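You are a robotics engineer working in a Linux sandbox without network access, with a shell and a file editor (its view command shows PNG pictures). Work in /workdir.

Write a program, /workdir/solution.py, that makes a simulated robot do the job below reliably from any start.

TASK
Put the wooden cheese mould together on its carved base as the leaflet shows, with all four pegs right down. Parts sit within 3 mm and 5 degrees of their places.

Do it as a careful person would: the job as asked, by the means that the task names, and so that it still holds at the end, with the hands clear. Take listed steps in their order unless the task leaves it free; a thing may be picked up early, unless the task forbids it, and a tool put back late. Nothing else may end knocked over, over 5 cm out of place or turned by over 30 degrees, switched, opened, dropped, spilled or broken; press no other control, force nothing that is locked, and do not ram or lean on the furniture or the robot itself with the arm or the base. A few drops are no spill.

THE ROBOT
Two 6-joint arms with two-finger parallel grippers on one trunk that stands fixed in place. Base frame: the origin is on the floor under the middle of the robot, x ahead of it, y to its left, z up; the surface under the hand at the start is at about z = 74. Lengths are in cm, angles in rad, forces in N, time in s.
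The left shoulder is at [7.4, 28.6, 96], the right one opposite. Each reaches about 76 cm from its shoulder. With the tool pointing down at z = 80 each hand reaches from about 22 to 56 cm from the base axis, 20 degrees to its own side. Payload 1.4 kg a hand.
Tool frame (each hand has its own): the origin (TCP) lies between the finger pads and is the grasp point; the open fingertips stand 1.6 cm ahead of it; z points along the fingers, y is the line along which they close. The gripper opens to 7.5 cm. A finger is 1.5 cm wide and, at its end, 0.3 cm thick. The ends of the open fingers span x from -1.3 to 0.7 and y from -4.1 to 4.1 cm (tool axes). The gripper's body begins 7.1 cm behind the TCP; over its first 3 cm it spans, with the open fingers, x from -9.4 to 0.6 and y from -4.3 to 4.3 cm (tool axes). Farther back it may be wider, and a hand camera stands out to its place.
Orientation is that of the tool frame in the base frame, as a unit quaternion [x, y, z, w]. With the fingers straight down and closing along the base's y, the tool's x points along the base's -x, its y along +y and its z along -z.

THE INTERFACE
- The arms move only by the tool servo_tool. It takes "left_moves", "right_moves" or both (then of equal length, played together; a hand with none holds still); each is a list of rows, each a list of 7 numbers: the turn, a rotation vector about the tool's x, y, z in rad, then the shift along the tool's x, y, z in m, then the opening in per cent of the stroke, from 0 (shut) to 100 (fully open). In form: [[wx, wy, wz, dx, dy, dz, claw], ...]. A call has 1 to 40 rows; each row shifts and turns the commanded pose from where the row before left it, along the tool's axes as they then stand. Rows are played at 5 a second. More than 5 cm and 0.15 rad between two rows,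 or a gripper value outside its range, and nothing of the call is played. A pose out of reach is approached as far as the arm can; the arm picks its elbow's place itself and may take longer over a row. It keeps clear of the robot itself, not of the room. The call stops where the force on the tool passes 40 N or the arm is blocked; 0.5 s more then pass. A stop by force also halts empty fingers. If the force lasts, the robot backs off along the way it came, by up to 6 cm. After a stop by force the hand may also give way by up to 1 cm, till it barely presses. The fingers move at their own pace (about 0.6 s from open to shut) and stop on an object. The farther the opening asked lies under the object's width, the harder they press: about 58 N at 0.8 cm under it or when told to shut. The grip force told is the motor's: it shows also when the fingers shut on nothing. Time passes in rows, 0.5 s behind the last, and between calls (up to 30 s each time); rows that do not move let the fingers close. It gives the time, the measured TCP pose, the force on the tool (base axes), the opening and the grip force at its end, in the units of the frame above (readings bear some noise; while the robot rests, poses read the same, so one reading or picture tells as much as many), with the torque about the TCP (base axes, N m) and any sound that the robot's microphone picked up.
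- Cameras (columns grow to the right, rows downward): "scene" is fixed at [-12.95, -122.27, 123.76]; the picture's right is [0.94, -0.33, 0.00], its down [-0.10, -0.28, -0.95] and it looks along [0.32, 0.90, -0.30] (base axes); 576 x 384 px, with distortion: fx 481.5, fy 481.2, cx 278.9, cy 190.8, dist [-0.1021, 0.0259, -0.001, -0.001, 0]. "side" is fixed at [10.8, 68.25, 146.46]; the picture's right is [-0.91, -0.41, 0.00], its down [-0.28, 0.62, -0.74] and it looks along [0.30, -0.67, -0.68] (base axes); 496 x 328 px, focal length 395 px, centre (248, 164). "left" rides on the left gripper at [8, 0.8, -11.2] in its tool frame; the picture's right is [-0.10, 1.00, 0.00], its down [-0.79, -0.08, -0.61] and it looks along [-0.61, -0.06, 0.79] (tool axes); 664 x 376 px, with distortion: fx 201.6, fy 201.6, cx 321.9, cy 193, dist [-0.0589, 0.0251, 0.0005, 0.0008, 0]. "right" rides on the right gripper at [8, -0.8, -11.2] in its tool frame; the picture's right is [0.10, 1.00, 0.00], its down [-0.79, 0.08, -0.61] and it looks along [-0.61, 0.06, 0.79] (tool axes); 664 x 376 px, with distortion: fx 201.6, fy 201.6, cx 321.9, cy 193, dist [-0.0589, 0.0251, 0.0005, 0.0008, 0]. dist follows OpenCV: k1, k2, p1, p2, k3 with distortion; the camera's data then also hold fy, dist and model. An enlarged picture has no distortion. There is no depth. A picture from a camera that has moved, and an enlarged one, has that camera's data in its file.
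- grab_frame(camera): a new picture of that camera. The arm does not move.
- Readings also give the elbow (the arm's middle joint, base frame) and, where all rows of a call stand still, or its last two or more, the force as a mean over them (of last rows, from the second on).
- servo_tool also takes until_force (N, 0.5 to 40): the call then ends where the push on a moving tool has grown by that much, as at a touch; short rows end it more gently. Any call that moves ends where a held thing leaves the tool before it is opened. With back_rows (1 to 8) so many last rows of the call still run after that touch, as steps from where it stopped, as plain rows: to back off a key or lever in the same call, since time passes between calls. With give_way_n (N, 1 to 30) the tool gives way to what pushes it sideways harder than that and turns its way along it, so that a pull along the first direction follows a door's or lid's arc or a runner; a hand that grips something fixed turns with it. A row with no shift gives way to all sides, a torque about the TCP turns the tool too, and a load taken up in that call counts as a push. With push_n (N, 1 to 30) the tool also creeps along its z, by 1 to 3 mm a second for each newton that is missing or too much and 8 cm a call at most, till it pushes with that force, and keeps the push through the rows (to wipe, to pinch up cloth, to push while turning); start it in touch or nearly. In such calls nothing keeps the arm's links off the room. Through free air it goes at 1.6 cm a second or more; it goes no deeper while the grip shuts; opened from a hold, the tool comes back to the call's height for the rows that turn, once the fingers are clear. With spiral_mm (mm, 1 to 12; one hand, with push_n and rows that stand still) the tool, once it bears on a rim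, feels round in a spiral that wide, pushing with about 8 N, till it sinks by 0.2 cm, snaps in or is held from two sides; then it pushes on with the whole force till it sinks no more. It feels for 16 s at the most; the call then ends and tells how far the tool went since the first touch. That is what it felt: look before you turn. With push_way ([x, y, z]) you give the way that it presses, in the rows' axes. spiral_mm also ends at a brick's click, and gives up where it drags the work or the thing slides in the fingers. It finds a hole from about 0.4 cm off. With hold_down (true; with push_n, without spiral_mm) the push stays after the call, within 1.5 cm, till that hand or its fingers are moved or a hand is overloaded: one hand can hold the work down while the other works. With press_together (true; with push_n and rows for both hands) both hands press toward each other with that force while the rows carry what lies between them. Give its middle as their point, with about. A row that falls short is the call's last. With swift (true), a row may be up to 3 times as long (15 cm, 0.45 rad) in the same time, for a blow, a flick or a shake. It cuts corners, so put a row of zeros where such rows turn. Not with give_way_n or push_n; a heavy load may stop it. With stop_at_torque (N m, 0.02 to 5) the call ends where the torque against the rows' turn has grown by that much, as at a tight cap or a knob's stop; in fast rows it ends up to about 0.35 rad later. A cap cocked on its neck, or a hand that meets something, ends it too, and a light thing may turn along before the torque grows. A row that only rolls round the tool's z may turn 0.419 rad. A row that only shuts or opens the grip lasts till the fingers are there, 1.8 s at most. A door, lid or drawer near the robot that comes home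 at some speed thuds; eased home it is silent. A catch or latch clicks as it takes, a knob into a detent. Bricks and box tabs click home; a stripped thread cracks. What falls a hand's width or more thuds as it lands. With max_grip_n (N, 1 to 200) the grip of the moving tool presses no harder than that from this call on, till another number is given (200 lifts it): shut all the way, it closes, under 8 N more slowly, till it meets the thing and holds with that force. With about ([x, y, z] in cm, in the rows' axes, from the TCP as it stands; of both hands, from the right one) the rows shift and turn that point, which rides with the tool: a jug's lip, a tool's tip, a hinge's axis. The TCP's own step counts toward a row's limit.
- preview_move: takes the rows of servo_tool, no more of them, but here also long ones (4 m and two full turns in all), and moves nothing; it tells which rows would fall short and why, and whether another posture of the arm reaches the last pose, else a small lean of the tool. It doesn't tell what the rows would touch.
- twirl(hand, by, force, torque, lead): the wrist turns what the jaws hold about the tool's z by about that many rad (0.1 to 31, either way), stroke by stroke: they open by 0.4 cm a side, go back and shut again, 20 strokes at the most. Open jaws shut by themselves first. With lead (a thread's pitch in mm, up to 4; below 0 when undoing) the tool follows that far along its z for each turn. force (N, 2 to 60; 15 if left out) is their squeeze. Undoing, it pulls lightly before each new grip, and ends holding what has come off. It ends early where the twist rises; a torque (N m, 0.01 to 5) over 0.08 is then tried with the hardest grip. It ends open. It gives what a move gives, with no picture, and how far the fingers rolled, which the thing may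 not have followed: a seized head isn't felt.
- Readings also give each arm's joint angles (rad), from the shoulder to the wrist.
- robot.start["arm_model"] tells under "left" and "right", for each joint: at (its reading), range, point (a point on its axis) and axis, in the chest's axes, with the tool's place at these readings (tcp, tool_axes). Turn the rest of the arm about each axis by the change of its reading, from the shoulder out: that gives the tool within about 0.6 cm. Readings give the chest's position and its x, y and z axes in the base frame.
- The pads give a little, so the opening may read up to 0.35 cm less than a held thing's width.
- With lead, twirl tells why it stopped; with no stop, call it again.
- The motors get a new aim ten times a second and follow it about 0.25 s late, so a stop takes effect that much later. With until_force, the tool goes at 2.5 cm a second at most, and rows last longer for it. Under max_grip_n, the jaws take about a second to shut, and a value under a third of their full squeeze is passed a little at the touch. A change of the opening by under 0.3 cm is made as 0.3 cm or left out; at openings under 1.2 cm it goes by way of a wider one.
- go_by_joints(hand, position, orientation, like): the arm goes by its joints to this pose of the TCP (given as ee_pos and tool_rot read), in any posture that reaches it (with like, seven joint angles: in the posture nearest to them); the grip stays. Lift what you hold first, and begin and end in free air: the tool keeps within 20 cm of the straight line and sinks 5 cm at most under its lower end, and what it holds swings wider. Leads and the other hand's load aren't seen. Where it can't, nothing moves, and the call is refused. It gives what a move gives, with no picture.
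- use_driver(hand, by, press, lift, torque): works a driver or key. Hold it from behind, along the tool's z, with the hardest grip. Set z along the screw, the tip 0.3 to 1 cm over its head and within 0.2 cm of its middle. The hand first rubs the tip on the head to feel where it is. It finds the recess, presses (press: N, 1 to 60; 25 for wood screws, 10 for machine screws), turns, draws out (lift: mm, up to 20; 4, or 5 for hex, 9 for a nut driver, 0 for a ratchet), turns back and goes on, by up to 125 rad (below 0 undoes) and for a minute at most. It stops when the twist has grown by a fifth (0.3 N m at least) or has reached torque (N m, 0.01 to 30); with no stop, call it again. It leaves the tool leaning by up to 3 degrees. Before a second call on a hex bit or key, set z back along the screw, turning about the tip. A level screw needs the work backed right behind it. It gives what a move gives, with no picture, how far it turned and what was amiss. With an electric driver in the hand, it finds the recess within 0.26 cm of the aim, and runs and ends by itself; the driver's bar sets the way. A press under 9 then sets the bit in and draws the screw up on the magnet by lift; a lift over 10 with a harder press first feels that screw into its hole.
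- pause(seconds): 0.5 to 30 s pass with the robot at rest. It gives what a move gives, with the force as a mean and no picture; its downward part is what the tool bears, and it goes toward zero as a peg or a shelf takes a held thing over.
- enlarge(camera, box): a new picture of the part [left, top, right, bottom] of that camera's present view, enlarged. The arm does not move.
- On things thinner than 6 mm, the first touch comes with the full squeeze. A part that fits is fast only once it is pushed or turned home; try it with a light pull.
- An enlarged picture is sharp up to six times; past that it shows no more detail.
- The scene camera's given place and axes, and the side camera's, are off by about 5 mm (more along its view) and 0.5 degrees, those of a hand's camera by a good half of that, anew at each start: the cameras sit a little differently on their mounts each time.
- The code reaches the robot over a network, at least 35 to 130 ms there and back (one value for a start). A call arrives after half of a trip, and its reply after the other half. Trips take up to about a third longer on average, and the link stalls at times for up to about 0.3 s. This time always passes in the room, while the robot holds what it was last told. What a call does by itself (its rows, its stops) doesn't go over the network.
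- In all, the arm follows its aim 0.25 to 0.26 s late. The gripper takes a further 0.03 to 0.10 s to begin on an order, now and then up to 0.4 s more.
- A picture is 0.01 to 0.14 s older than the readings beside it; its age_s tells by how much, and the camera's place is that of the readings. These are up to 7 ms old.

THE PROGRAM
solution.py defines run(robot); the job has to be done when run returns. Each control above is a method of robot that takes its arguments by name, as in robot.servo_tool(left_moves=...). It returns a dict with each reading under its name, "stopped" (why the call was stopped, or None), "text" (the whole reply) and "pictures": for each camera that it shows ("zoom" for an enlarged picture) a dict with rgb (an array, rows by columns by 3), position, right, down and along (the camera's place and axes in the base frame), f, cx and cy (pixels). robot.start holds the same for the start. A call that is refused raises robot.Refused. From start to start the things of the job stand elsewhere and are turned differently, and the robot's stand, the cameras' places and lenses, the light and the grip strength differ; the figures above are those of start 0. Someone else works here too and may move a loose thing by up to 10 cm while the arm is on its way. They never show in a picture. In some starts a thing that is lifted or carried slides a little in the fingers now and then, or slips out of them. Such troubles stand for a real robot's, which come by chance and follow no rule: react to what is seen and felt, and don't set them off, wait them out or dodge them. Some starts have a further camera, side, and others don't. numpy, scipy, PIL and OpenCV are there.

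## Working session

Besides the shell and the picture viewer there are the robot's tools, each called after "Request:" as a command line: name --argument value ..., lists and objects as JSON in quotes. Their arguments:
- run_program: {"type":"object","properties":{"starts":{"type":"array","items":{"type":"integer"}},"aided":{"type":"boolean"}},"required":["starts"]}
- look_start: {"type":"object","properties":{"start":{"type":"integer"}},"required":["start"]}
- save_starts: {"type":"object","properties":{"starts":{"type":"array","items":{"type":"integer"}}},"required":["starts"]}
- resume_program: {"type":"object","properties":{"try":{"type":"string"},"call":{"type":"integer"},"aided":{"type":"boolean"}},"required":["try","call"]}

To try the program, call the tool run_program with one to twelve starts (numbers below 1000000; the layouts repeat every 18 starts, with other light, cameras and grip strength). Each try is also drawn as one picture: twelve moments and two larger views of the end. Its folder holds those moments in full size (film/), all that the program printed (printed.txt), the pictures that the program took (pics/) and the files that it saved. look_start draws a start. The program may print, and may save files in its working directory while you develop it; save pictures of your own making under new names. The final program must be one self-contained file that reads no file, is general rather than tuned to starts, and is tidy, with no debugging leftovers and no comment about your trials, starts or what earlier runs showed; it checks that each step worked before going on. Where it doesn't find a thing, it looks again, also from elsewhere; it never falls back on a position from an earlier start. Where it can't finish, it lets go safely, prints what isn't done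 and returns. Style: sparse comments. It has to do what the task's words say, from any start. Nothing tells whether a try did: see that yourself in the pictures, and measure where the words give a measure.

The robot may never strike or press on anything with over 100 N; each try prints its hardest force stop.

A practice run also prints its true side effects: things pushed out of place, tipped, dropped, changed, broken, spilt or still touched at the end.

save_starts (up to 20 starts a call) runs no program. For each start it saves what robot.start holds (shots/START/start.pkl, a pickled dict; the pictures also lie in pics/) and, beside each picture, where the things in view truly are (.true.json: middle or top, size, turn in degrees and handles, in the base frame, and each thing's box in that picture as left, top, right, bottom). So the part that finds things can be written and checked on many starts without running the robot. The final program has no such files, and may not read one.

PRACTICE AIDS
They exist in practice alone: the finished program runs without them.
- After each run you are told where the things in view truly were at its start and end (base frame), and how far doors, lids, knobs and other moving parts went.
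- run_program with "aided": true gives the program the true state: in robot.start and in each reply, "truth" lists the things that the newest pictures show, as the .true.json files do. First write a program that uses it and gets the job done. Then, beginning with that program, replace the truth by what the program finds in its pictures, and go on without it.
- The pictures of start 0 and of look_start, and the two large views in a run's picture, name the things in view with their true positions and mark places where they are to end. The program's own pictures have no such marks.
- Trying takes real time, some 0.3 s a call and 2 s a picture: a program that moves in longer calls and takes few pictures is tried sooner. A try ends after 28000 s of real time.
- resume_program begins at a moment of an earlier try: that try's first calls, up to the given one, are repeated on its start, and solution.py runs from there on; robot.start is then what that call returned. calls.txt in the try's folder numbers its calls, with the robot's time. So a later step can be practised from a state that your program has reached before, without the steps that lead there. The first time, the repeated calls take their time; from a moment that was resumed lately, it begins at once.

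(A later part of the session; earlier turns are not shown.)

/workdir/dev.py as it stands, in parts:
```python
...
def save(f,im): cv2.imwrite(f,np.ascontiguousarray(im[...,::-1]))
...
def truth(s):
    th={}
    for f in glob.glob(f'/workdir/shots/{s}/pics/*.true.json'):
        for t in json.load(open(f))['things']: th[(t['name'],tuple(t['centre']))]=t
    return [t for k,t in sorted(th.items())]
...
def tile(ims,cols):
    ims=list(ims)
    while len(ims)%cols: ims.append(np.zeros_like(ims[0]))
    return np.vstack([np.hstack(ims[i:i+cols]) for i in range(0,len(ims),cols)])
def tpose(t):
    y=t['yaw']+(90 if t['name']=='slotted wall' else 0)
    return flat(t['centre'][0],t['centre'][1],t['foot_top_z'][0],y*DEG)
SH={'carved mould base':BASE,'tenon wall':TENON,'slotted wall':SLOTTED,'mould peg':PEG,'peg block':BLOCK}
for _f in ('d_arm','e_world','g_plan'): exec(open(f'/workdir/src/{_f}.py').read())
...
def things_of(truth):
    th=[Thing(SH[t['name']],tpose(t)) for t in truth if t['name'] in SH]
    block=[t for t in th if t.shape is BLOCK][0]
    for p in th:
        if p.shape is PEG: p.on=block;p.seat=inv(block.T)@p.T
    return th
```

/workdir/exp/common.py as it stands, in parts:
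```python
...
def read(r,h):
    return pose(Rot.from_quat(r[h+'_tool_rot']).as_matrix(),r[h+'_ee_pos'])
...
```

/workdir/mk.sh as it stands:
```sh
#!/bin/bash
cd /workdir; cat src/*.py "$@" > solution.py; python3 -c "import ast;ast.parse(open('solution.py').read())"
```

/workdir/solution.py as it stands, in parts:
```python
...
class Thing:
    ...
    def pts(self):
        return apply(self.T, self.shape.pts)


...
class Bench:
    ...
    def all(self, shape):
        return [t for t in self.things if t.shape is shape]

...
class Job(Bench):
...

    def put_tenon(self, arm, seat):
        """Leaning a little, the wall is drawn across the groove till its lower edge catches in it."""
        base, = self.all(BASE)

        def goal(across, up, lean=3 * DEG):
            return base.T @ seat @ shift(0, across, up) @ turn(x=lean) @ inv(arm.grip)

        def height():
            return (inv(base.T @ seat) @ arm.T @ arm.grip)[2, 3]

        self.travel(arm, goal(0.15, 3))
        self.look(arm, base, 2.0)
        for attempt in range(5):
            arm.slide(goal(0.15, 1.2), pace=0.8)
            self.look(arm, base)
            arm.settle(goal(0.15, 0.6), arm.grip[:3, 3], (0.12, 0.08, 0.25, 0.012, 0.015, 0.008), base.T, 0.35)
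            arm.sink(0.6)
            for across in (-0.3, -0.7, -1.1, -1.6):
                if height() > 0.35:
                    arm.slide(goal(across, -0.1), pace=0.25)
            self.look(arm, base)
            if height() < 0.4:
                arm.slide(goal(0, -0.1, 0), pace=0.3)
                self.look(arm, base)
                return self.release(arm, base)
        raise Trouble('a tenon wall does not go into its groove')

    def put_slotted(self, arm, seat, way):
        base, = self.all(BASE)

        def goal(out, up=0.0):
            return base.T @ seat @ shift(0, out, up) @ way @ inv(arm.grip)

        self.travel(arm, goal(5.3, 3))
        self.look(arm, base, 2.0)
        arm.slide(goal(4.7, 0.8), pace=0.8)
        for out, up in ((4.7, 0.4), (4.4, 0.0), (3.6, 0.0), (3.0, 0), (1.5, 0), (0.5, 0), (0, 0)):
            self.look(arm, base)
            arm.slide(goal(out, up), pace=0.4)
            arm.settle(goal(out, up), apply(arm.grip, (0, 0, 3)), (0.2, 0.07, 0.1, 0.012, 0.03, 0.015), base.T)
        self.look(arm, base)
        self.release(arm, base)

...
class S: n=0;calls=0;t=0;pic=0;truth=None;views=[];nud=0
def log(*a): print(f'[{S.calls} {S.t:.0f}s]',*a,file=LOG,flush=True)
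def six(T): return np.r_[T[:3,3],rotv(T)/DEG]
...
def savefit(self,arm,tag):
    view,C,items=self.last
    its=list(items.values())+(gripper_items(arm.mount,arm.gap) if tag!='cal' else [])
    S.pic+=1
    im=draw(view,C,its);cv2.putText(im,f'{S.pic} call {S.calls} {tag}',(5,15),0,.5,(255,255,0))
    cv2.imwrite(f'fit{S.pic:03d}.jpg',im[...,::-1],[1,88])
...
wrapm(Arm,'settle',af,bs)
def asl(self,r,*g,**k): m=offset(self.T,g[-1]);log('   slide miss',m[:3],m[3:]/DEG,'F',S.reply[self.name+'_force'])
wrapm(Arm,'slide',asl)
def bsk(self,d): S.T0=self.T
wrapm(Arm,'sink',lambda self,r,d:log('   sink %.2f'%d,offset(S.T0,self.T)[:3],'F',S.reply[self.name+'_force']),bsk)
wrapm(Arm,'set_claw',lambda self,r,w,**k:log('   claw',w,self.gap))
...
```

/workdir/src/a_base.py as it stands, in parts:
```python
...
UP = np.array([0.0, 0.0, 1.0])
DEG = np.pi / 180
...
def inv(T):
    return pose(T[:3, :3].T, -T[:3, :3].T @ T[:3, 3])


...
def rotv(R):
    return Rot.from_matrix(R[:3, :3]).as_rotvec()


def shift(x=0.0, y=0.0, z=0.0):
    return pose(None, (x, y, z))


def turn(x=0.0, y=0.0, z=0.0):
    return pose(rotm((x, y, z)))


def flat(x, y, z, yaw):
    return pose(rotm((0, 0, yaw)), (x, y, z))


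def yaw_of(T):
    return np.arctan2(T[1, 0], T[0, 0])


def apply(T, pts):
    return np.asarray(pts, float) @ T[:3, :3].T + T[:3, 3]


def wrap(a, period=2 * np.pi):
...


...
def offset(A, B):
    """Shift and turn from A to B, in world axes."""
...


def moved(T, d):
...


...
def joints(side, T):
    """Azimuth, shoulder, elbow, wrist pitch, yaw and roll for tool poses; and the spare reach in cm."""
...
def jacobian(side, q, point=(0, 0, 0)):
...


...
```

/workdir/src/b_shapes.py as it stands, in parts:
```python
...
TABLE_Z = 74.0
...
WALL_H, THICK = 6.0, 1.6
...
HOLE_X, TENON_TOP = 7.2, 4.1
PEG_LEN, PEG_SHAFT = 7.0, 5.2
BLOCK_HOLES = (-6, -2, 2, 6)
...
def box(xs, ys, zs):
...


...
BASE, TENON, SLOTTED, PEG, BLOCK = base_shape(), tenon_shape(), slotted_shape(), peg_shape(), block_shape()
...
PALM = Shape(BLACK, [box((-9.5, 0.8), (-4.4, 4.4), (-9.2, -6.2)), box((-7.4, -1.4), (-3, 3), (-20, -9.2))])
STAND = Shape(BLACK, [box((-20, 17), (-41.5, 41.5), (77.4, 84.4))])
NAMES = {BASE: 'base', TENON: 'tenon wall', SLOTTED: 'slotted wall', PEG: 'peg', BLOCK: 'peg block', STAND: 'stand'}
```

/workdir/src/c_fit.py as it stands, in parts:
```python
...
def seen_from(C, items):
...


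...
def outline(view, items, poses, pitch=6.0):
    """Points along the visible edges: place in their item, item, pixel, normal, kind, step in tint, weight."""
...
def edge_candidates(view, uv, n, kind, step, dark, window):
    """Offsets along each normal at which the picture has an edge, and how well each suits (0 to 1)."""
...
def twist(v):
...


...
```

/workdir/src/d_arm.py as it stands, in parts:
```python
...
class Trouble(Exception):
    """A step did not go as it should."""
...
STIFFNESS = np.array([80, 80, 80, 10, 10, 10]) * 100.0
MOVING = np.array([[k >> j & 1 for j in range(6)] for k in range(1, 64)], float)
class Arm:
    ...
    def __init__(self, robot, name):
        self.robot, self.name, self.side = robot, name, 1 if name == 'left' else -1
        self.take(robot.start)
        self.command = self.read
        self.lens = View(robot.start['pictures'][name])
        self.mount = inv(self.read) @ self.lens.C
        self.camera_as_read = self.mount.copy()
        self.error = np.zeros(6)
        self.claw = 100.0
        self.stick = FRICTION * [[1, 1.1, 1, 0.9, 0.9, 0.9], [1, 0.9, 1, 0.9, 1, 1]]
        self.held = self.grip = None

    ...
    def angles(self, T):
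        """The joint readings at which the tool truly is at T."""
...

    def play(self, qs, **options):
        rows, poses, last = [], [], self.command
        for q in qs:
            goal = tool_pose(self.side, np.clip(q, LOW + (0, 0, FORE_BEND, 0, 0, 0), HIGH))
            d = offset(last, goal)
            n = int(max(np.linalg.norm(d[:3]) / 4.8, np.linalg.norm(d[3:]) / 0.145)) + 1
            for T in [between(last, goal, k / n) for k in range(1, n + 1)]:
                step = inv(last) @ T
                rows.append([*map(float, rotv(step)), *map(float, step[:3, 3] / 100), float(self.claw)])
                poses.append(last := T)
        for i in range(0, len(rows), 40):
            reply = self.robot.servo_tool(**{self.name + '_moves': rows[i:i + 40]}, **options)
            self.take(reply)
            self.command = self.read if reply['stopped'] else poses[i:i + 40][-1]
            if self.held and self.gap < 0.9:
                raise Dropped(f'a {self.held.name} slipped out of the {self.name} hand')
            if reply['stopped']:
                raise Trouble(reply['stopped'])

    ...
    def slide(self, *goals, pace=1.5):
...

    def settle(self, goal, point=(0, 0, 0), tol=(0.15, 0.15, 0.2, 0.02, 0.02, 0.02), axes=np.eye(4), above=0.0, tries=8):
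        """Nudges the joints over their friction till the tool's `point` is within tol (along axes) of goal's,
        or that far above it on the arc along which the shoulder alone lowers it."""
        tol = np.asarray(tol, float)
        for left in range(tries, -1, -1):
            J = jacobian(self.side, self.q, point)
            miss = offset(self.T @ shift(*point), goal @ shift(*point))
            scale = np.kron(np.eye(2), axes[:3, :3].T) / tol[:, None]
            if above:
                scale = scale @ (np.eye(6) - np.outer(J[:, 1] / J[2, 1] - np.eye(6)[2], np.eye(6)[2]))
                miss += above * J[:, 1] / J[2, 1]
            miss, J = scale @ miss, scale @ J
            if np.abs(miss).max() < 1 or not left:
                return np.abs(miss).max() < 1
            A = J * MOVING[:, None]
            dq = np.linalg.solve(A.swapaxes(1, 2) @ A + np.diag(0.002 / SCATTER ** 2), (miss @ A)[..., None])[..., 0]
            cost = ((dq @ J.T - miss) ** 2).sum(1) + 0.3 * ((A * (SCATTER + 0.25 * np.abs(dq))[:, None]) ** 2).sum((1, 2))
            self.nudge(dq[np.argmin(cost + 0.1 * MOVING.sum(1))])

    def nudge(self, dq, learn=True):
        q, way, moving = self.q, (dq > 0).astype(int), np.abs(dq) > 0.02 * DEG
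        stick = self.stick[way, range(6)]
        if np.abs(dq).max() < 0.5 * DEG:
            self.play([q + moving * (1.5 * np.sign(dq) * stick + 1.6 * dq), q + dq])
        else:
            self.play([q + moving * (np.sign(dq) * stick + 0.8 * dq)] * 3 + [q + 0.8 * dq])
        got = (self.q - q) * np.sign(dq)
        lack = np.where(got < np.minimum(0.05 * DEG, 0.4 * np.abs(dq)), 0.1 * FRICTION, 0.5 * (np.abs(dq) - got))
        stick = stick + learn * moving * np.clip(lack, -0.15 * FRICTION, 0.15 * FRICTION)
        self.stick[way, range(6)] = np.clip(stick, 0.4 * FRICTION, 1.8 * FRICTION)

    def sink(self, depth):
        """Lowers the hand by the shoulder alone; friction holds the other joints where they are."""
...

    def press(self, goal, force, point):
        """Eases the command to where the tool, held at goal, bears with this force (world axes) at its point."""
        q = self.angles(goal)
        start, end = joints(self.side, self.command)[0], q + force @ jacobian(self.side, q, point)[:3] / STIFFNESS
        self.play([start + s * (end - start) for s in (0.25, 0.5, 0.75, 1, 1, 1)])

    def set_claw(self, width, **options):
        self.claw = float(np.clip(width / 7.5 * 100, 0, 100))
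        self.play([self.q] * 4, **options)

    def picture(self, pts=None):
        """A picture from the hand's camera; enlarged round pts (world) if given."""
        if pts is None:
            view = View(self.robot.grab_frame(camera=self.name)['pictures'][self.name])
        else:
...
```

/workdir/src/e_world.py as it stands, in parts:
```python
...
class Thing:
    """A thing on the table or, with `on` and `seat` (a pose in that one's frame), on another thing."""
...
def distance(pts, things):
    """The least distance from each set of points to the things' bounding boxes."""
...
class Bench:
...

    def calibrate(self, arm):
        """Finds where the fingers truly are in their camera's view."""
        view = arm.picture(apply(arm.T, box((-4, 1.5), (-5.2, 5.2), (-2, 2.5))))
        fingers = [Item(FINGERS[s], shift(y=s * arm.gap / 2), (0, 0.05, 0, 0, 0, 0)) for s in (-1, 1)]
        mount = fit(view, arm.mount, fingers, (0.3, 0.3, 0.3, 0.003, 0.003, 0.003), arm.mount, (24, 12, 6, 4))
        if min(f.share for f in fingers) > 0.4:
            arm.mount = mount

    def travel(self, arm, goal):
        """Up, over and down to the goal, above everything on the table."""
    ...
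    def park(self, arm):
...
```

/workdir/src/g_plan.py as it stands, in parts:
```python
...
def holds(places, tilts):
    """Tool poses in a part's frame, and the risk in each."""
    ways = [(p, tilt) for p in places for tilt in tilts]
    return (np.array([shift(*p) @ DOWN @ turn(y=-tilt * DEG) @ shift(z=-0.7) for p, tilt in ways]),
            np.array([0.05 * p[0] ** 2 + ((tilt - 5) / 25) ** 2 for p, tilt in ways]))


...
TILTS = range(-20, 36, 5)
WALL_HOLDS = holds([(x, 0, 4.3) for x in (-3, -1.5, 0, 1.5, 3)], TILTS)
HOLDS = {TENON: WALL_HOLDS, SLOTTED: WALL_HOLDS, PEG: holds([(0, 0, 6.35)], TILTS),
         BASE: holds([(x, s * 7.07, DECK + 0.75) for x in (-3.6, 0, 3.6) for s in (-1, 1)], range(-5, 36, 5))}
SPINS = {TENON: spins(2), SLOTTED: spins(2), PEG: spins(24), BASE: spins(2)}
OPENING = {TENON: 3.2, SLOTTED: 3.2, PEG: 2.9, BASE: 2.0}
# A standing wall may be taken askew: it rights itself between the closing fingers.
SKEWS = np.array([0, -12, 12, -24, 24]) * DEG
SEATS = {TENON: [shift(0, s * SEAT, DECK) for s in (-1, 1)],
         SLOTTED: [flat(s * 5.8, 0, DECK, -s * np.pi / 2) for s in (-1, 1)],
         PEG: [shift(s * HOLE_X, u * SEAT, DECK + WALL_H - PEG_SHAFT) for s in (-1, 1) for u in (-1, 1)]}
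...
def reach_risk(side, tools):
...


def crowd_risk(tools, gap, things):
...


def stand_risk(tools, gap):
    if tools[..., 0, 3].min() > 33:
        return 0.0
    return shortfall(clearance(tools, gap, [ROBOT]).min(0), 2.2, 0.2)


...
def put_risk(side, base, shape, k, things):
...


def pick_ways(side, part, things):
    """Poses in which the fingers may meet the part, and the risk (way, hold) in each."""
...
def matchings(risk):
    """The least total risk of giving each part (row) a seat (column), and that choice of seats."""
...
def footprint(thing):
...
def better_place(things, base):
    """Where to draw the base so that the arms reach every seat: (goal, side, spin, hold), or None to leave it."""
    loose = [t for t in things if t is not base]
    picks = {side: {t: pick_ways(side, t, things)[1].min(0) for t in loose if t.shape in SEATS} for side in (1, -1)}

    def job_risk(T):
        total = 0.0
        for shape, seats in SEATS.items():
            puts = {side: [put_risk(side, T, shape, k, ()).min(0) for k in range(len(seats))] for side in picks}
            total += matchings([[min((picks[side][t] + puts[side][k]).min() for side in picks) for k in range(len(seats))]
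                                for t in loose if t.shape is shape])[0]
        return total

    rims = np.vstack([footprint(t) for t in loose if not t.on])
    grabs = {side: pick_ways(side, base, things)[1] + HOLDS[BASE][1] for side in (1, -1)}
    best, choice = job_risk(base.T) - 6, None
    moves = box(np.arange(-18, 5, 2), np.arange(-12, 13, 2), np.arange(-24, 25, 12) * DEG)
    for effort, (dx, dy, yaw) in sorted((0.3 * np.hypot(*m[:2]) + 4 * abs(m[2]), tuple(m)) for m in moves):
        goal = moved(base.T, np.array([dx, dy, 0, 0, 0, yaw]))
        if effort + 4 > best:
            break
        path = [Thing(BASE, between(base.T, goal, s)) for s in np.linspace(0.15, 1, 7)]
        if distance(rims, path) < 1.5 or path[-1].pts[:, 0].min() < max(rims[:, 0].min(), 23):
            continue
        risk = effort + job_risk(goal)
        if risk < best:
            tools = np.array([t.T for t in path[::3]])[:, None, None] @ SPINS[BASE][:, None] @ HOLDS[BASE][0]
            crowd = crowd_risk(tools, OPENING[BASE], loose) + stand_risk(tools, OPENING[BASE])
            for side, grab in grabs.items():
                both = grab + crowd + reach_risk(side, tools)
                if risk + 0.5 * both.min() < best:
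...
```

```bash
cd /workdir && cat > t13.py <<'E'
from dev import *
ims=[]
for s in map(int,sys.argv[1:]):
    th=things_of(truth(s));base=[t for t in th if t.shape is BASE][0]
    im=np.full((400,260,3),255,np.uint8)
    def P(p): return np.round(np.c_[(p[:,0]-12)*4,200-p[:,1]*4]).astype(np.int32)
    for t in th: cv2.fillConvexPoly(im,cv2.convexHull(P(t.pts)),{BASE:(230,150,80),PEG:(90,40,20)}.get(t.shape,(200,190,120)))
    for sd in (1,-1): cv2.circle(im,tuple(P(np.array([[6,30*sd]]))[0]),53*4,(0,0,255),1)
    c=better_place(th,base)
    if c: cv2.polylines(im,[cv2.convexHull(P(apply(c[0],BASE.pts)))],True,(255,0,0),1)
    cv2.putText(im,str(s),(3,15),0,.5,(0,0,0));ims.append(im)
save('v/a.png',tile(ims,len(ims)))
E
python3 t13.py 1 2 4 9 10
```

```text
(no output)
```

View /workdir/v/a.png

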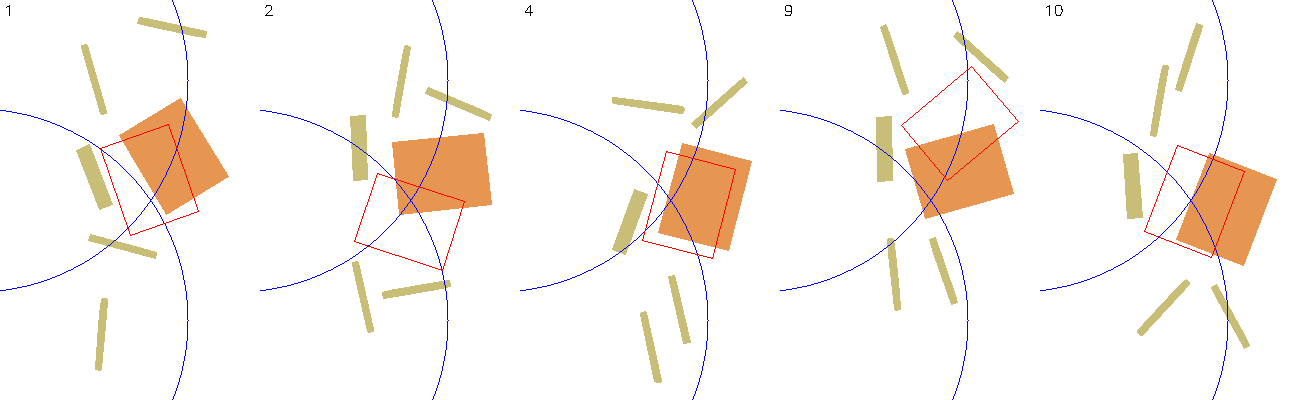

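```bash
cd /workdir && python3 - <<'E'
def sub(p,a,b):
    p='/workdir/'+p;s=open(p).read();assert s.count(a)==1,(p,a,s.count(a));open(p,'w').write(s.replace(a,b))
sub('src/g_plan.py',"np.arange(-18, 5, 2), np.arange(-12, 13, 2), np.arange(-24, 25, 12) * DEG","np.arange(-16, 3, 2), np.arange(-12, 13, 2), np.arange(-72, 73, 12) * DEG")
sub('src/g_plan.py',"< 1.5 or path","< 2 or path")
sub('src/g_plan.py',"2.2, 0.2)","2.6, 0.0)")
sub('src/g_plan.py',"[(x, 0, 4.3) for x in (-3, -1.5, 0, 1.5, 3)], TILTS)","[(x, 0, z) for x in (-3, -1.5, 0, 1.5, 3) for z in (4.3, 5.1)], TILTS)")
sub('src/g_plan.py',"0.05 * p[0] ** 2 + ((tilt","0.05 * p[0] ** 2 + 2 * (p[2] - places[0][2]) + ((tilt")
sub('src/b_shapes.py',"(-20, 17)","(-20, 16.4)")
E
python3 t12.py 1 2 3 4 6 9 10 13
```

```text
1  0.2 56.0  4.1  0.2  0.0  0.7  2.1 51.8 6s -> (-6,0,-12) 1  0.5  1.3  1.1  0.2  0.0  0.1  3.2  0.3
2  1.8  0.5  6.3 112.3  0.1 69.2  1.0  6.7 7s -> (-6,-10,-60) 1  0.0  1.2  0.5  0.8  0.1  0.6  3.2  0.1
3  6.0  0.0  0.0  0.0  1.2  0.0  0.0  0.0 4s 
4 67.8  1.4  1.2  1.5 59.1  4.3  0.6  1.2 6s -> (-4,-4,0) -1  1.6  5.4  0.3  1.5  0.8 49.5  0.0  1.6
6  0.3  0.5  0.1 57.4  6.4  0.0  4.1  0.0 4s -> (-8,6,0) -1  0.0  0.0  0.0  1.7  0.6  0.0  0.9  0.0
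9  1.9  0.4 81.6  1.6  0.0  1.0 65.5  4.6 6s -> (0,12,24) 1  2.5  0.0  8.5  1.6  1.2  0.0  1.6  8.3
10 59.5  1.1  1.6  1.3  1.6 74.1  0.4  2.2 5s -> (-8,0,0) -1  0.0  1.2  0.5  1.3  0.1  2.9  0.0  0.5
13  4.0  0.3  0.0  0.0  0.0  0.4  0.0  0.0 4s 
```

```bash
cd /workdir && python3 - <<'E'
p='/workdir/src/g_plan.py';s=open(p).read()
a=s.index("    rims = np.vstack(")
s=s[:a]+'''    def route(move, haste):
        """Poses on the way; with haste the turn comes before the shift."""
        return [moved(base.T, np.r_[move[:2] * s ** haste, 0, 0, 0, move[2] * (1 - (1 - s) ** haste)]) for s in np.arange(1, 9) / 8]

    rims = np.vstack([footprint(t) for t in loose if not t.on])
    grabs = {side: pick_ways(side, base, things)[1] + HOLDS[BASE][1] for side in picks}
    best, choice = job_risk(base.T) - 6, None
    moves = box(np.arange(-15, 2, 1.5), np.arange(-12, 13, 2), np.arange(-72, 73, 12) * DEG)
    efforts = 0.3 * np.hypot(moves[:, 0], moves[:, 1]) + 3 * np.abs(moves[:, 2])
    for effort, move in zip(np.sort(efforts), moves[np.argsort(efforts)]):
        if effort + 4 > best:
            break
        room, path = max(((distance(rims, [Thing(BASE, T) for T in path]), path) for path in (route(move, 1), route(move, 2.5))),
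                         key=lambda way: way[0])
        if room < 0.5 or apply(path[-1], BASE.pts)[:, 0].min() < max(rims[:, 0].min(), 23):
            continue
        risk = effort + 2 * max(2.5 - room, 0) + job_risk(path[-1])
        if risk < best:
            tools = np.array(path[1::2])[:, None, None] @ SPINS[BASE][:, None] @ HOLDS[BASE][0]
            crowd = crowd_risk(tools, OPENING[BASE], loose) + stand_risk(tools, OPENING[BASE])
            for side, grab in grabs.items():
                both = risk + 0.5 * (grab + crowd + reach_risk(side, tools))
                if both.min() < best:
                    spin, hold = np.unravel_index(both.argmin(), both.shape)
                    best, choice = both.min(), (path, side, SPINS[BASE][spin] @ HOLDS[BASE][0][hold])
    return choice
'''
s=s.replace("(goal, side, spin, hold), or None to leave it.","(its poses on the way, side, hold), or None to leave it.")
open(p,'w').write(s)
E
sed -i 's/c\[0\]/c[0][-1]/g' t12.py t13.py; python3 t12.py 1 2 4 6 9 10
```

```text
1  0.2 56.0  4.1  0.2  0.0  0.7  2.1 51.8 8s -> (-8,0,-12) 1  0.3  0.9  0.8  0.2  0.0  0.0  0.1  2.2
2  1.8  0.5  6.3 112.3  0.1 69.2  1.0  6.7 8s -> (-8,-6,48) 1  0.8  0.0  0.0  0.8  0.0  0.1  2.8  0.2
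4 67.8  1.4  1.2  1.5 59.1  4.3  0.6  1.2 7s -> (-6,-6,0) -1  0.7  1.9  0.0  1.5  6.7  0.0  1.1  0.8
6  0.3  0.5  0.1 57.4  6.4  0.0  4.1  0.0 4s -> (-4,-2,-24) -1  0.0  0.4  0.0  0.5  2.2  0.0  0.0  0.0
9  1.9  0.4 81.6  1.6  0.0  1.0 65.5  4.6 8s -> (-4,-2,48) 1  2.4  0.0  0.9  1.6  0.0  1.3  2.2  0.0
10 59.5  1.1  1.6  1.3  1.6 74.1  0.4  2.2 8s -> (-9,-2,0) -1  0.1  0.8  0.5  1.3  0.1  2.9  0.0  0.4
```

```bash
cd /workdir && python3 - <<'E'
def sub(p,a,b):
    p='/workdir/'+p;s=open(p).read();assert s.count(a)==1,(p,a,s.count(a));open(p,'w').write(s.replace(a,b))
sub('src/d_arm.py',"above=0.0, tries=8):","above=0.0, tries=8,\n               free=True):")
sub('src/d_arm.py',"self.nudge(dq[np.argmin(cost + 0.1 * MOVING.sum(1))])","self.nudge(dq[np.argmin(cost + 0.1 * MOVING.sum(1))], free)")
sub('src/d_arm.py',"def nudge(self, dq, learn=True)","def nudge(self, dq, learn)")
s=open('/workdir/src/d_arm.py').read()
a=s.index("    def press(");b=s.index("    def set_claw(")
s=s[:a]+'''    def press(self, goal, force, point):
        """Eases the command to where the tool, held at goal, bears with this force (world axes) at its point."""
        q = self.angles(goal)
        J = jacobian(self.side, q, point)
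        way = np.linalg.solve(J, np.r_[force / np.linalg.norm(force), 0, 0, 0])
        end = q + force @ J[:3] / STIFFNESS + np.clip(way, -0.6 * self.stick[0], 0.6 * self.stick[1])
        start = joints(self.side, self.command)[0]
        self.play([start + s * (end - start) for s in (0.25, 0.5, 0.75, 1, 1)])

    def relax(self):
        start = joints(self.side, self.command)[0]
        self.play([start + s * (self.q - start) for s in (0.4, 0.8, 1)])

'''+s[b:]
open('/workdir/src/d_arm.py','w').write(s)
E
cat > src/h_job.py <<'E'


# ---------------------------------------------------------------- the job

class Job(Bench):
    @property
    def base(self):
        return self.all(BASE)[0]

    def see(self, arm, anchor, doubt=0.6, region=None):
        if not (self.look(arm, anchor, doubt, region) or self.look(arm, anchor, doubt + 2)):
            raise Trouble(f'the {anchor.name} is not where it was')

    def grasp(self, arm, part, way, hold):
        """Closes the fingers on a part; `way` is the pose, in its own frame, in which they are to meet it."""
        def goal(up):
            return part.T @ way @ shift(z=up) @ hold

        anchor, fine = part.on or part, 0.13 if part.shape is PEG else 0.22
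        self.park(self.arms[arm.side > 0])
        arm.claw = OPENING[part.shape] / 0.075
        self.travel(arm, goal(5.5))
        self.see(arm, anchor, 2.2)
        hover = 2.2 if part.shape in (PEG, BASE) else 3.2
        arm.slide(goal(hover), pace=1.0)
        self.see(arm, anchor)
        arm.settle(goal(hover), (0, 0, 1), (0.3, 0.25, 0.4, 0.035, 0.035, 0.035), goal(0), tries=5)
        arm.slide(goal(0), pace=0.8)
        arm.settle(goal(0), (0, 0, 1), (1.2 * fine, fine, fine, 0.025, 0.03, 0.025), goal(0), tries=5)
        miss = inv(arm.T) @ goal(0)
        arm.set_claw(0)
        if not GRIPPED[part.shape] - 0.35 < arm.gap < GRIPPED[part.shape] + 0.35:
            raise Trouble(f'the {arm.name} hand missed the {part.name}')
        arm.grip = twist(np.r_[miss[:3, 3], rotv(miss)] * (1, 0, 1, 0, 1, 0)) @ inv(hold)
        arm.held, part.on, part.T = part, None, arm.T @ arm.grip

    def release(self, arm, on=None, seat=None):
        part, arm.held = arm.held, None
        part.T, part.on, part.seat = arm.T @ arm.grip, on, seat
        if not on:
            part.T = flat(*part.T[:2, 3], TABLE_Z, yaw_of(part.T))
        arm.set_claw(OPENING[part.shape])
        arm.slide(shift(z=4) @ arm.T, pace=0.8)
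        self.see(arm, on or part, 0.6 if on else 1.5)

    def draw_base(self, path, side, hold):
        """Pinches a rail of the base and slides it along the path."""
        arm, base = self.arms[side < 0], self.base
        moves = [offset(base.T, T) for T in path]
        self.grasp(arm, base, np.eye(4), hold)
        goals = [moved(shift(z=0.1) @ base.T, move) @ inv(arm.grip) for move in moves]
        arm.slide(*goals, pace=1.0)
        aim = goals[-1]
        for _ in range(3):
            miss = offset(arm.T @ arm.grip, goals[-1] @ arm.grip) * (1, 1, 0, 0, 0, 1)
            if np.linalg.norm(miss) > 0.6 or abs(miss[5]) > 0.05:
                aim = moved(aim @ arm.grip, miss) @ inv(arm.grip)
                arm.slide(aim, pace=0.6)
        arm.relax()
        self.release(arm)

    def put_tenon(self, arm, seat):
        """Leaning a little, the wall is drawn across the groove till its lower edge catches in it."""
        base, wall = self.base, arm.held

        def goal(across, up, lean=4 * DEG):
            return base.T @ seat @ shift(0, across, up) @ turn(x=lean) @ inv(arm.grip)

        def stray():
            return (inv(base.T @ seat) @ arm.T @ arm.grip)[:3, 3]

        self.travel(arm, goal(0, 3))
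        self.see(arm, base, 2.2)
        for start in (0.15, 0.25, 0.1, 0.35, 0.0):
            arm.slide(goal(start, 1.2), pace=0.8)
            self.see(arm, base)
            arm.settle(goal(start, 0.6), arm.grip[:3, 3], (0.15, 0.08, 0.25, 0.015, 0.015, 0.008), base.T, 0.35)
            arm.sink(stray()[2] - 0.35)
            for across in (-0.3, -0.7, -1.1, -1.6):
                if stray()[2] > 0.3:
                    arm.slide(goal(across, -0.05), pace=0.25)
            arm.relax()
            self.see(arm, base)
            if stray()[2] < 0.4:
                arm.slide(goal(0, -0.1, 0), pace=0.3)
                arm.press(goal(0, 0, 0), -4 * UP, arm.grip[:3, 3])
                arm.relax()
                self.see(arm, base)
                if stray()[2] < 0.2:
                    return self.release(arm, base, seat)
        raise Trouble(f'a {wall.name} does not go into its groove')

    def put_slotted(self, arm, seat, way):
        """Sets the wall on the base before the tenons, and slides it over them."""
        base, tenons = self.base, self.all(TENON, self.base)

        def tips():
            ends = np.array([apply(inv(base.T @ seat) @ t.T, ((-9, 0, 3), (9, 0, 3))) for t in tenons])
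            return ends[range(2), ends[..., 1].argmax(1)]

        def goal(out, up):
            return base.T @ seat @ shift(0.7 * tips()[:, 0].mean(), out, up) @ way @ inv(arm.grip)

        def stray():
            return (inv(base.T @ seat) @ arm.T @ arm.grip)[:3, 3]

        def start():
            return tips()[:, 1].max() + THICK / 2 + 0.45

        self.travel(arm, goal(start() + 0.9, 3))
        self.see(arm, base, 2.2)
        for attempt in range(5):
            arm.slide(goal(start() + 0.2, 0.6), pace=0.6)
            self.see(arm, base)
            arm.settle(goal(start(), 0), apply(arm.grip, (0, 0, 3)), (0.1, 0.15, 0.2, 0.02, 0.01, 0.012), base.T @ seat, 0.3)
            arm.sink(stray()[2] + 0.25)
            for _ in range(3):
                self.see(arm, base)
                aim = goal(start() - 0.2, stray()[2]), apply(arm.grip, (0, 0, 3)), (0.08, 0.2, 0.15, 0.025, 0.012, 0.015), base.T @ seat
                if arm.settle(*aim, tries=0):
                    break
                arm.settle(*aim, tries=3, free=False)
            arm.slide(goal(tips()[:, 1].min() - 0.3, stray()[2] - 0.15), pace=0.3)
            self.see(arm, base)
            if tips()[:, 1].min() - (stray()[1] - THICK / 2) > 0.5:
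                break
        else:
            raise Trouble('a slotted wall does not go over the tenons')
        self.push_home(arm, seat, way)

    def push_home(self, arm, seat, way):
        base = self.base

        def stray():
            return (inv(base.T @ seat) @ arm.T @ arm.grip)[:3, 3]

        def goal(out):
            return base.T @ seat @ shift(0.5 * stray()[0], out, -0.15) @ way @ inv(arm.grip)

        def ajar():
            return apply(inv(base.T @ seat) @ arm.T @ arm.grip, ((-5, 0, 1), (5, 0, 1)))[:, 1].max()

        if stray()[1] > 2:
            arm.slide(goal(1.2), pace=0.4)
            self.see(arm, base)
        arm.slide(goal(-0.15), pace=0.3)
        for force in (1.5, 3, 4.5, 6):
            self.see(arm, base)
            if ajar() < 0.06:
                break
            arm.press(goal(-0.1), -force * (base.T @ seat)[:3, 1], apply(arm.grip, (0, 0, 1)))
            arm.relax()
        self.release(arm, base, seat @ way)

    def put_peg(self, arm, seat, way):
        base, peg = self.base, arm.held
        wall = min(self.all(TENON, base), key=lambda t: np.linalg.norm(t.T[:3, 3] - (base.T @ seat)[:3, 3]))
        hole = shift(np.sign((inv(wall.T) @ base.T @ seat)[0, 3]) * HOLE_X, 0, TENON_TOP)
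        depth = WALL_H - PEG_SHAFT - TENON_TOP
        bias = np.zeros(3)

        def mouth():
            return flat(*((wall.T @ hole)[:3, 3] - bias), yaw_of(base.T @ way))

        def goal(up):
            return shift(z=up) @ mouth() @ inv(arm.grip)

        def height():
            return (arm.T @ arm.grip)[2, 3] - mouth()[2, 3]

        def look():
            self.see(arm, base, 0.5, apply(mouth(), box((-3, 3), (-3, 3), (-2, 2))))

        self.travel(arm, goal(4.5))
        self.see(arm, base, 2.2)
        arm.slide(goal(2.6), pace=0.8)
        self.see(arm, base)
        arm.settle(goal(2.6), arm.grip[:3, 3], (0.2, 0.2, 0.4, 0.03, 0.03, 0.1), tries=4)
        arm.slide(goal(0.6), pace=0.5)
        for attempt in range(6):
            for _ in range(3):
                look()
                aim = goal(0), arm.grip[:3, 3], (0.08, 0.08, 0.15, 0.025, 0.025, 0.1), base.T, 0.4
                if arm.settle(*aim, tries=0):
                    break
                arm.settle(*aim, tries=5)
            arm.sink(height() + 0.8)
            for force in (4, 8):
                if height() > -0.7:
                    arm.press(shift(z=-0.3) @ arm.T, -force * UP, arm.grip[:3, 3])
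            if height() < -0.7:
                break
            arm.relax()
            look()
            if height() < -0.55:
                break
            # The tip stands on the tenon: that tells how far away it truly is along the line of sight.
            sight = peg.T[:3, 3] - (arm.T @ arm.mount)[:3, 3]
            bias = sight / sight[2] * np.clip((wall.T @ hole)[2, 3] - peg.T[2, 3], -0.4, 0.4)
            arm.sink(-0.5)
        else:
            raise Trouble('a peg does not find its hole')
        force = 8
        while force < 33:
            before = height()
            arm.press(goal(max(before - 0.6, depth)), -force * UP, arm.grip[:3, 3])
            if height() < depth - 0.012 * force:
                arm.relax()
                look()
                if height() < depth + 0.12:
                    break
            force += 4 * (before - height() < 0.8)
        arm.relax()
        self.release(arm, base, inv(base.T) @ shift(z=depth) @ mouth())

    def fill(self, shape, free):
        """Takes one loose part of this shape to one of the free seats."""
        base = self.base
        parts = [t for t in self.all(shape) if t.on is not base]
        options = {}
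        for part, arm in itertools.product(parts, self.arms):
            poses, pick = pick_ways(arm.side, part, self.things)
            others = [t for t in self.things if base not in (t, t.on) and t is not part]
            for k in free:
                put = put_risk(arm.side, base.T, shape, k, others)
                risk = pick.min(0) + put.min(0)
                h = risk.argmin()
                options.setdefault((part, k), []).append(
                    (risk[h], arm, inv(part.T) @ poses[pick[:, h].argmin()], HOLDS[shape][0][h], SPINS[shape][put[:, h].argmin()]))
        best = {key: min(ways, key=lambda way: way[0]) for key, ways in options.items()}
        order = matchings([[best[part, k][0] for k in free] for part in parts])[1]
        part, k = max(((part, free[i]) for part, i in zip(parts, order)), key=lambda key: best[key][0])
        self.move(part, SEATS[shape][k], *best[part, k])

    def move(self, part, seat, risk, arm, way, hold, spin):
        self.grasp(arm, part, way, hold)
        arm.slide(shift(z=3.5) @ arm.T, pace=0.6)
        if part.shape is TENON:
            self.put_tenon(arm, seat @ spin)
        elif part.shape is SLOTTED:
            self.put_slotted(arm, seat, spin)
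        else:
            self.put_peg(arm, seat, spin)

    def free_seats(self, shape):
        taken = [t.seat[:2, 3] for t in self.all(shape, self.base)]
        return [k for k, T in enumerate(SEATS[shape]) if all(np.linalg.norm(T[:2, 3] - p) > 3 for p in taken)]

    def build(self):
        if not self.all(TENON, self.base) and (move := better_place(self.things, self.base)):
            self.draw_base(*move)
        for shape in SEATS:
            while free := self.free_seats(shape):
                self.fill(shape, free)
        for arm in self.arms:
            self.park(arm)
E
python3 - <<'E'
def sub(p,a,b):
    p='/workdir/'+p;s=open(p).read();assert s.count(a)==1,(p,a,s.count(a));open(p,'w').write(s.replace(a,b))
sub('src/g_plan.py',"# A standing wall","GRIPPED = {TENON: 1.55, SLOTTED: 1.55, PEG: 1.58, BASE: 0.68}\n# A standing wall")
sub('src/d_arm.py',"if self.held and self.gap < 0.9:","if self.held and self.gap < (0.3 if self.held.shape is BASE else 0.9):")
E
cat > exp/devlog.py <<'E'
import pickle,time,builtins,traceback,copy,base64
np.set_printoptions(precision=2,suppress=True,linewidth=200,floatmode='fixed')
LOG=open('log.txt','w')
class S: n=0;calls=0;t=0;pic=0;truth=None;last=None;call0=0
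def log(*a): print(f'[{S.calls} {S.t:.0f}s]',*a,file=LOG,flush=True)
def six(T): return np.r_[T[:3,3],rotv(T)/DEG]
def six_flat(T):
    y=yaw_of(T);return np.r_[T[:3,3],rotv(turn(z=-y)@T)[:2]/DEG,y/DEG]
def draw(view,C,items):
    im=view.rgb.copy()
    X,own,uv,n,kind,step,dark,w=outline(view,items,seen_from(C,items))
    if len(X)<1: return im
    off,suit=edge_candidates(view,uv,n,kind,step,dark,4)
    good=(suit*(np.abs(off)<1.6)).max(1)>0.15
    for p,g in zip(uv,good): cv2.circle(im,tuple(np.round(p*8).astype(int)),7,(0,255,0) if g else (255,0,255),-1,cv2.LINE_AA,3)
    return im
class Spy:
    def __init__(s,robot): s._r=robot;s.start=robot.start;s.Refused=robot.Refused
    def __getattr__(s,k):
        f=getattr(s._r,k)
        def g(**kw):
            r=f(**kw);S.calls+=1;S.t=r.get('t',S.t);S.reply=r
            if r.get('truth'): S.truth=r['truth']
            if r.get('stopped'): log('STOPPED',r['stopped'],'|',r['text'][:300].replace('\n',' '))
            elif 'sound' in r.get('text','') or 'hear' in r.get('text',''): log('TEXT',[l for l in r['text'].splitlines() if 'sound' in l or 'hear' in l])
            return r
        return g
def wrapm(cls,name,after=None,before=None):
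    if not hasattr(cls,name): return
    f=getattr(cls,name)
    def g(self,*a,**k):
        if before: before(self,*a,**k)
        r=f(self,*a,**k)
        if after: after(self,r,*a,**k)
        return r
    setattr(cls,name,g)
def dump(job):
    ix={t:i for i,t in enumerate(job.things)}
    return dict(things=[(t.name,t.T,ix.get(t.on),t.seat) for t in job.things],calls=S.calls,
        arms=[{**{k:copy.deepcopy(v) for k,v in vars(a).items() if k not in ('robot','lens','held')},'held':ix.get(a.held)} for a in job.arms])
def restore(job,st):
    sh={v:k for k,v in NAMES.items()}
    job.things=[Thing(sh[n],T,None,seat) for n,T,on,seat in st['things']]
    for t,(n,T,on,seat) in zip(job.things,st['things']): t.on=None if on is None else job.things[on]
    for a,d in zip(job.arms,st['arms']):
        vars(a).update(d);a.held=None if d['held'] is None else job.things[d['held']]
STATES=open('states.pkl','wb')
def keep(job,tag): pickle.dump((tag,dump(job)),STATES);STATES.flush()
def before_look(self,arm,anchor,doubt=0.6,region=None):
    S.last=None;keep(self,('look',arm.name,self.things.index(anchor),doubt,region))
def after_match(self,r,arm,view,*a):
    if S.last is None or r[0]>S.last[0]: S.last=(*r,view)
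wrapm(Bench,'match',after_match)
def true_rel(anchor):
    tr=[t for t in S.truth or [] if t['name'] in SH]
    b=[t for t in tr if SH[t['name']] is anchor.shape]
    if not b: return []
    B=tpose(min(b,key=lambda t:np.linalg.norm(t['centre'][:2]-anchor.T[:2,3])))
    if abs(wrap(yaw_of(B)-yaw_of(anchor.T)))>1.57: B=B@turn(z=np.pi)
    return [(SH[t['name']],apply(inv(B),t['centre']),t['tilt']) for t in tr]
def after_look(self,r,arm,anchor,*a,**k):
    share,C,items,view=S.last;S.pic+=1
    im=draw(view,C,items);cv2.putText(im,f'call {S.calls}',(5,370),0,.5,(255,255,0))
    cv2.imwrite(f'fit{S.calls:03d}.jpg',im[...,::-1],[1,88])
    e=arm.error
    log('look',arm.name,anchor.name,'%.2f'%share,six_flat(anchor.T)[[0,1,5]],'err',e[2:3],e[3:5]/DEG,'f',int(view.f),'' if r else 'FAILED')
    tr=true_rel(anchor)
    for t in self.things:
        if t is arm.held or (t.on is anchor and anchor.shape is BASE):
            T=inv(anchor.T)@t.T;mid=apply(T,(0,0,t.shape.pts[:,2].max()/2))
            c=[p for s,p,_ in tr if s is t.shape]
            d=min(c,key=lambda p:np.linalg.norm(p-mid))-mid if c else ''
            log('      ','HELD' if t is arm.held else '    ',t.name[:5],'%.2f'%t.share,six_flat(T),'true-est',d,*(('grip',six(inv(arm.grip))[:3]) if t is arm.held else ()))
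wrapm(Bench,'look',after_look,before_look)
wrapm(Bench,'calibrate',lambda self,r,arm:log('cal',arm.name,six(inv(arm.camera_as_read)@arm.mount)))
def bs(self,*a,**k): S.n=S.calls
def af(self,r,goal,point=(0,0,0),*a,**k):
    if S.calls>S.n: m=offset(self.T@shift(*point),goal@shift(*point));log('   settle',r,S.calls-S.n,m[:3],m[3:]/DEG)
wrapm(Arm,'settle',af,bs)
def asl(self,r,*g,**k): m=offset(self.T,g[-1]);log('   slide miss',m[:3],m[3:]/DEG,'F',S.reply[self.name+'_force'])
wrapm(Arm,'slide',asl)
def bsk(self,*d): S.T0=self.T
wrapm(Arm,'sink',lambda self,r,d:log('   sink %.2f'%d,offset(S.T0,self.T)[:3],'F',S.reply[self.name+'_force']),bsk)
wrapm(Arm,'press',lambda self,r,g,f,p:log('   press',f,'moved',offset(S.T0@shift(*p),self.T@shift(*p))[:3],'F',S.reply[self.name+'_force']),bsk)
wrapm(Arm,'set_claw',lambda self,r,w,**k:log('   claw',w,self.gap))
def bmove(self,part,seat,risk,arm,way,hold,spin):
    keep(self,('move',));log('MOVE',part.name,part.T[:2,3],'seat',seat[:2,3],'risk %.1f'%risk,arm.name,'skew %.0f'%(np.arccos(min(way[2,2],1))/DEG),'hold',hold[:3,3],'tilt %.0f'%(np.arcsin(hold[0,2])/DEG),'yaw %.0f'%(yaw_of(self.base.T@seat@spin)/DEG))
wrapm(Job,'move',None,bmove)
wrapm(Job,'draw_base',None,lambda self,path,side,hold:log('DRAW',offset(self.base.T,path[-1]),side,six(hold)))
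for _n in ('put_tenon','put_slotted','put_peg','push_home','release'):
    wrapm(Job,_n,None,lambda self,*a,_n=_n,**k:(keep(self,(_n,)),log('>>',_n)))
def tpose(t):
    return flat(t['centre'][0],t['centre'][1],t['foot_top_z'][0],(t['yaw']+(90 if t['name']=='slotted wall' else 0))*DEG)
SH={'carved mould base':BASE,'tenon wall':TENON,'slotted wall':SLOTTED,'mould peg':PEG,'peg block':BLOCK}
def from_truth(job,truth):
    job.things=[Thing(SH[t['name']],tpose(t)) for t in truth if t['name'] in SH]
    block=job.all(BLOCK)[0]
    for p in job.all(PEG):
        x=min(BLOCK_HOLES,key=lambda x:np.linalg.norm(apply(block.T,(x,0,0))-p.T[:3,3]))
        p.on,p.seat=block,shift(x,0,0.5);p.T=block.T@p.seat
def fresh_start(robot):
    pics={};tr={}
    for c in ('scene','left','right'):
        r=robot.grab_frame(camera=c);pics.update(r['pictures'])
        for t in r.get('truth') or []: tr[(t['name'],tuple(t['centre']))]=t
    st=dict(robot.pause(seconds=0.5));st['pictures']=pics;st['truth']=list(tr.values())
    robot.start=st
def verdict(job):
    tr={}
    for c in ('scene','left','right'):
        for t in job.robot.grab_frame(camera=c).get('truth') or []: tr[(t['name'],tuple(t['centre']))]=t
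    S.truth=list(tr.values());o=[]
    for s,p,tilt in true_rel(job.base):
        if s in SEATS: o.append('%s%.2f'%(NAMES[s][0],min(np.linalg.norm(apply(T,(0,0,s.pts[:,2].max()/2))-p) for T in SEATS[s])))
    return ' '.join(sorted(o))
E
cat > exp/e10.py <<'E'
def run(robot):
    job=Job(Spy(robot));from_truth(job,robot.start['truth'])
    for a in job.arms: job.calibrate(a)
    try: job.build()
    except Trouble as e: print('TROUBLE',e,S.calls);log('TROUBLE',e)
    print(verdict(job))
E
./mk.sh exp/devlog.py exp/e10.py; python3 -c "
import json,glob
from dev import *
for s in range(18): print(s,sum(t['name'] in SH for t in truth(s)),end='; ')"
```

```text
0 10; 1 10; 2 10; 3 10; 4 10; 5 10; 6 10; 7 10; 8 10; 9 10; 10 10; 11 10; 12 10; 13 10; 14 10; 15 10; 16 10; 17 10; 
```

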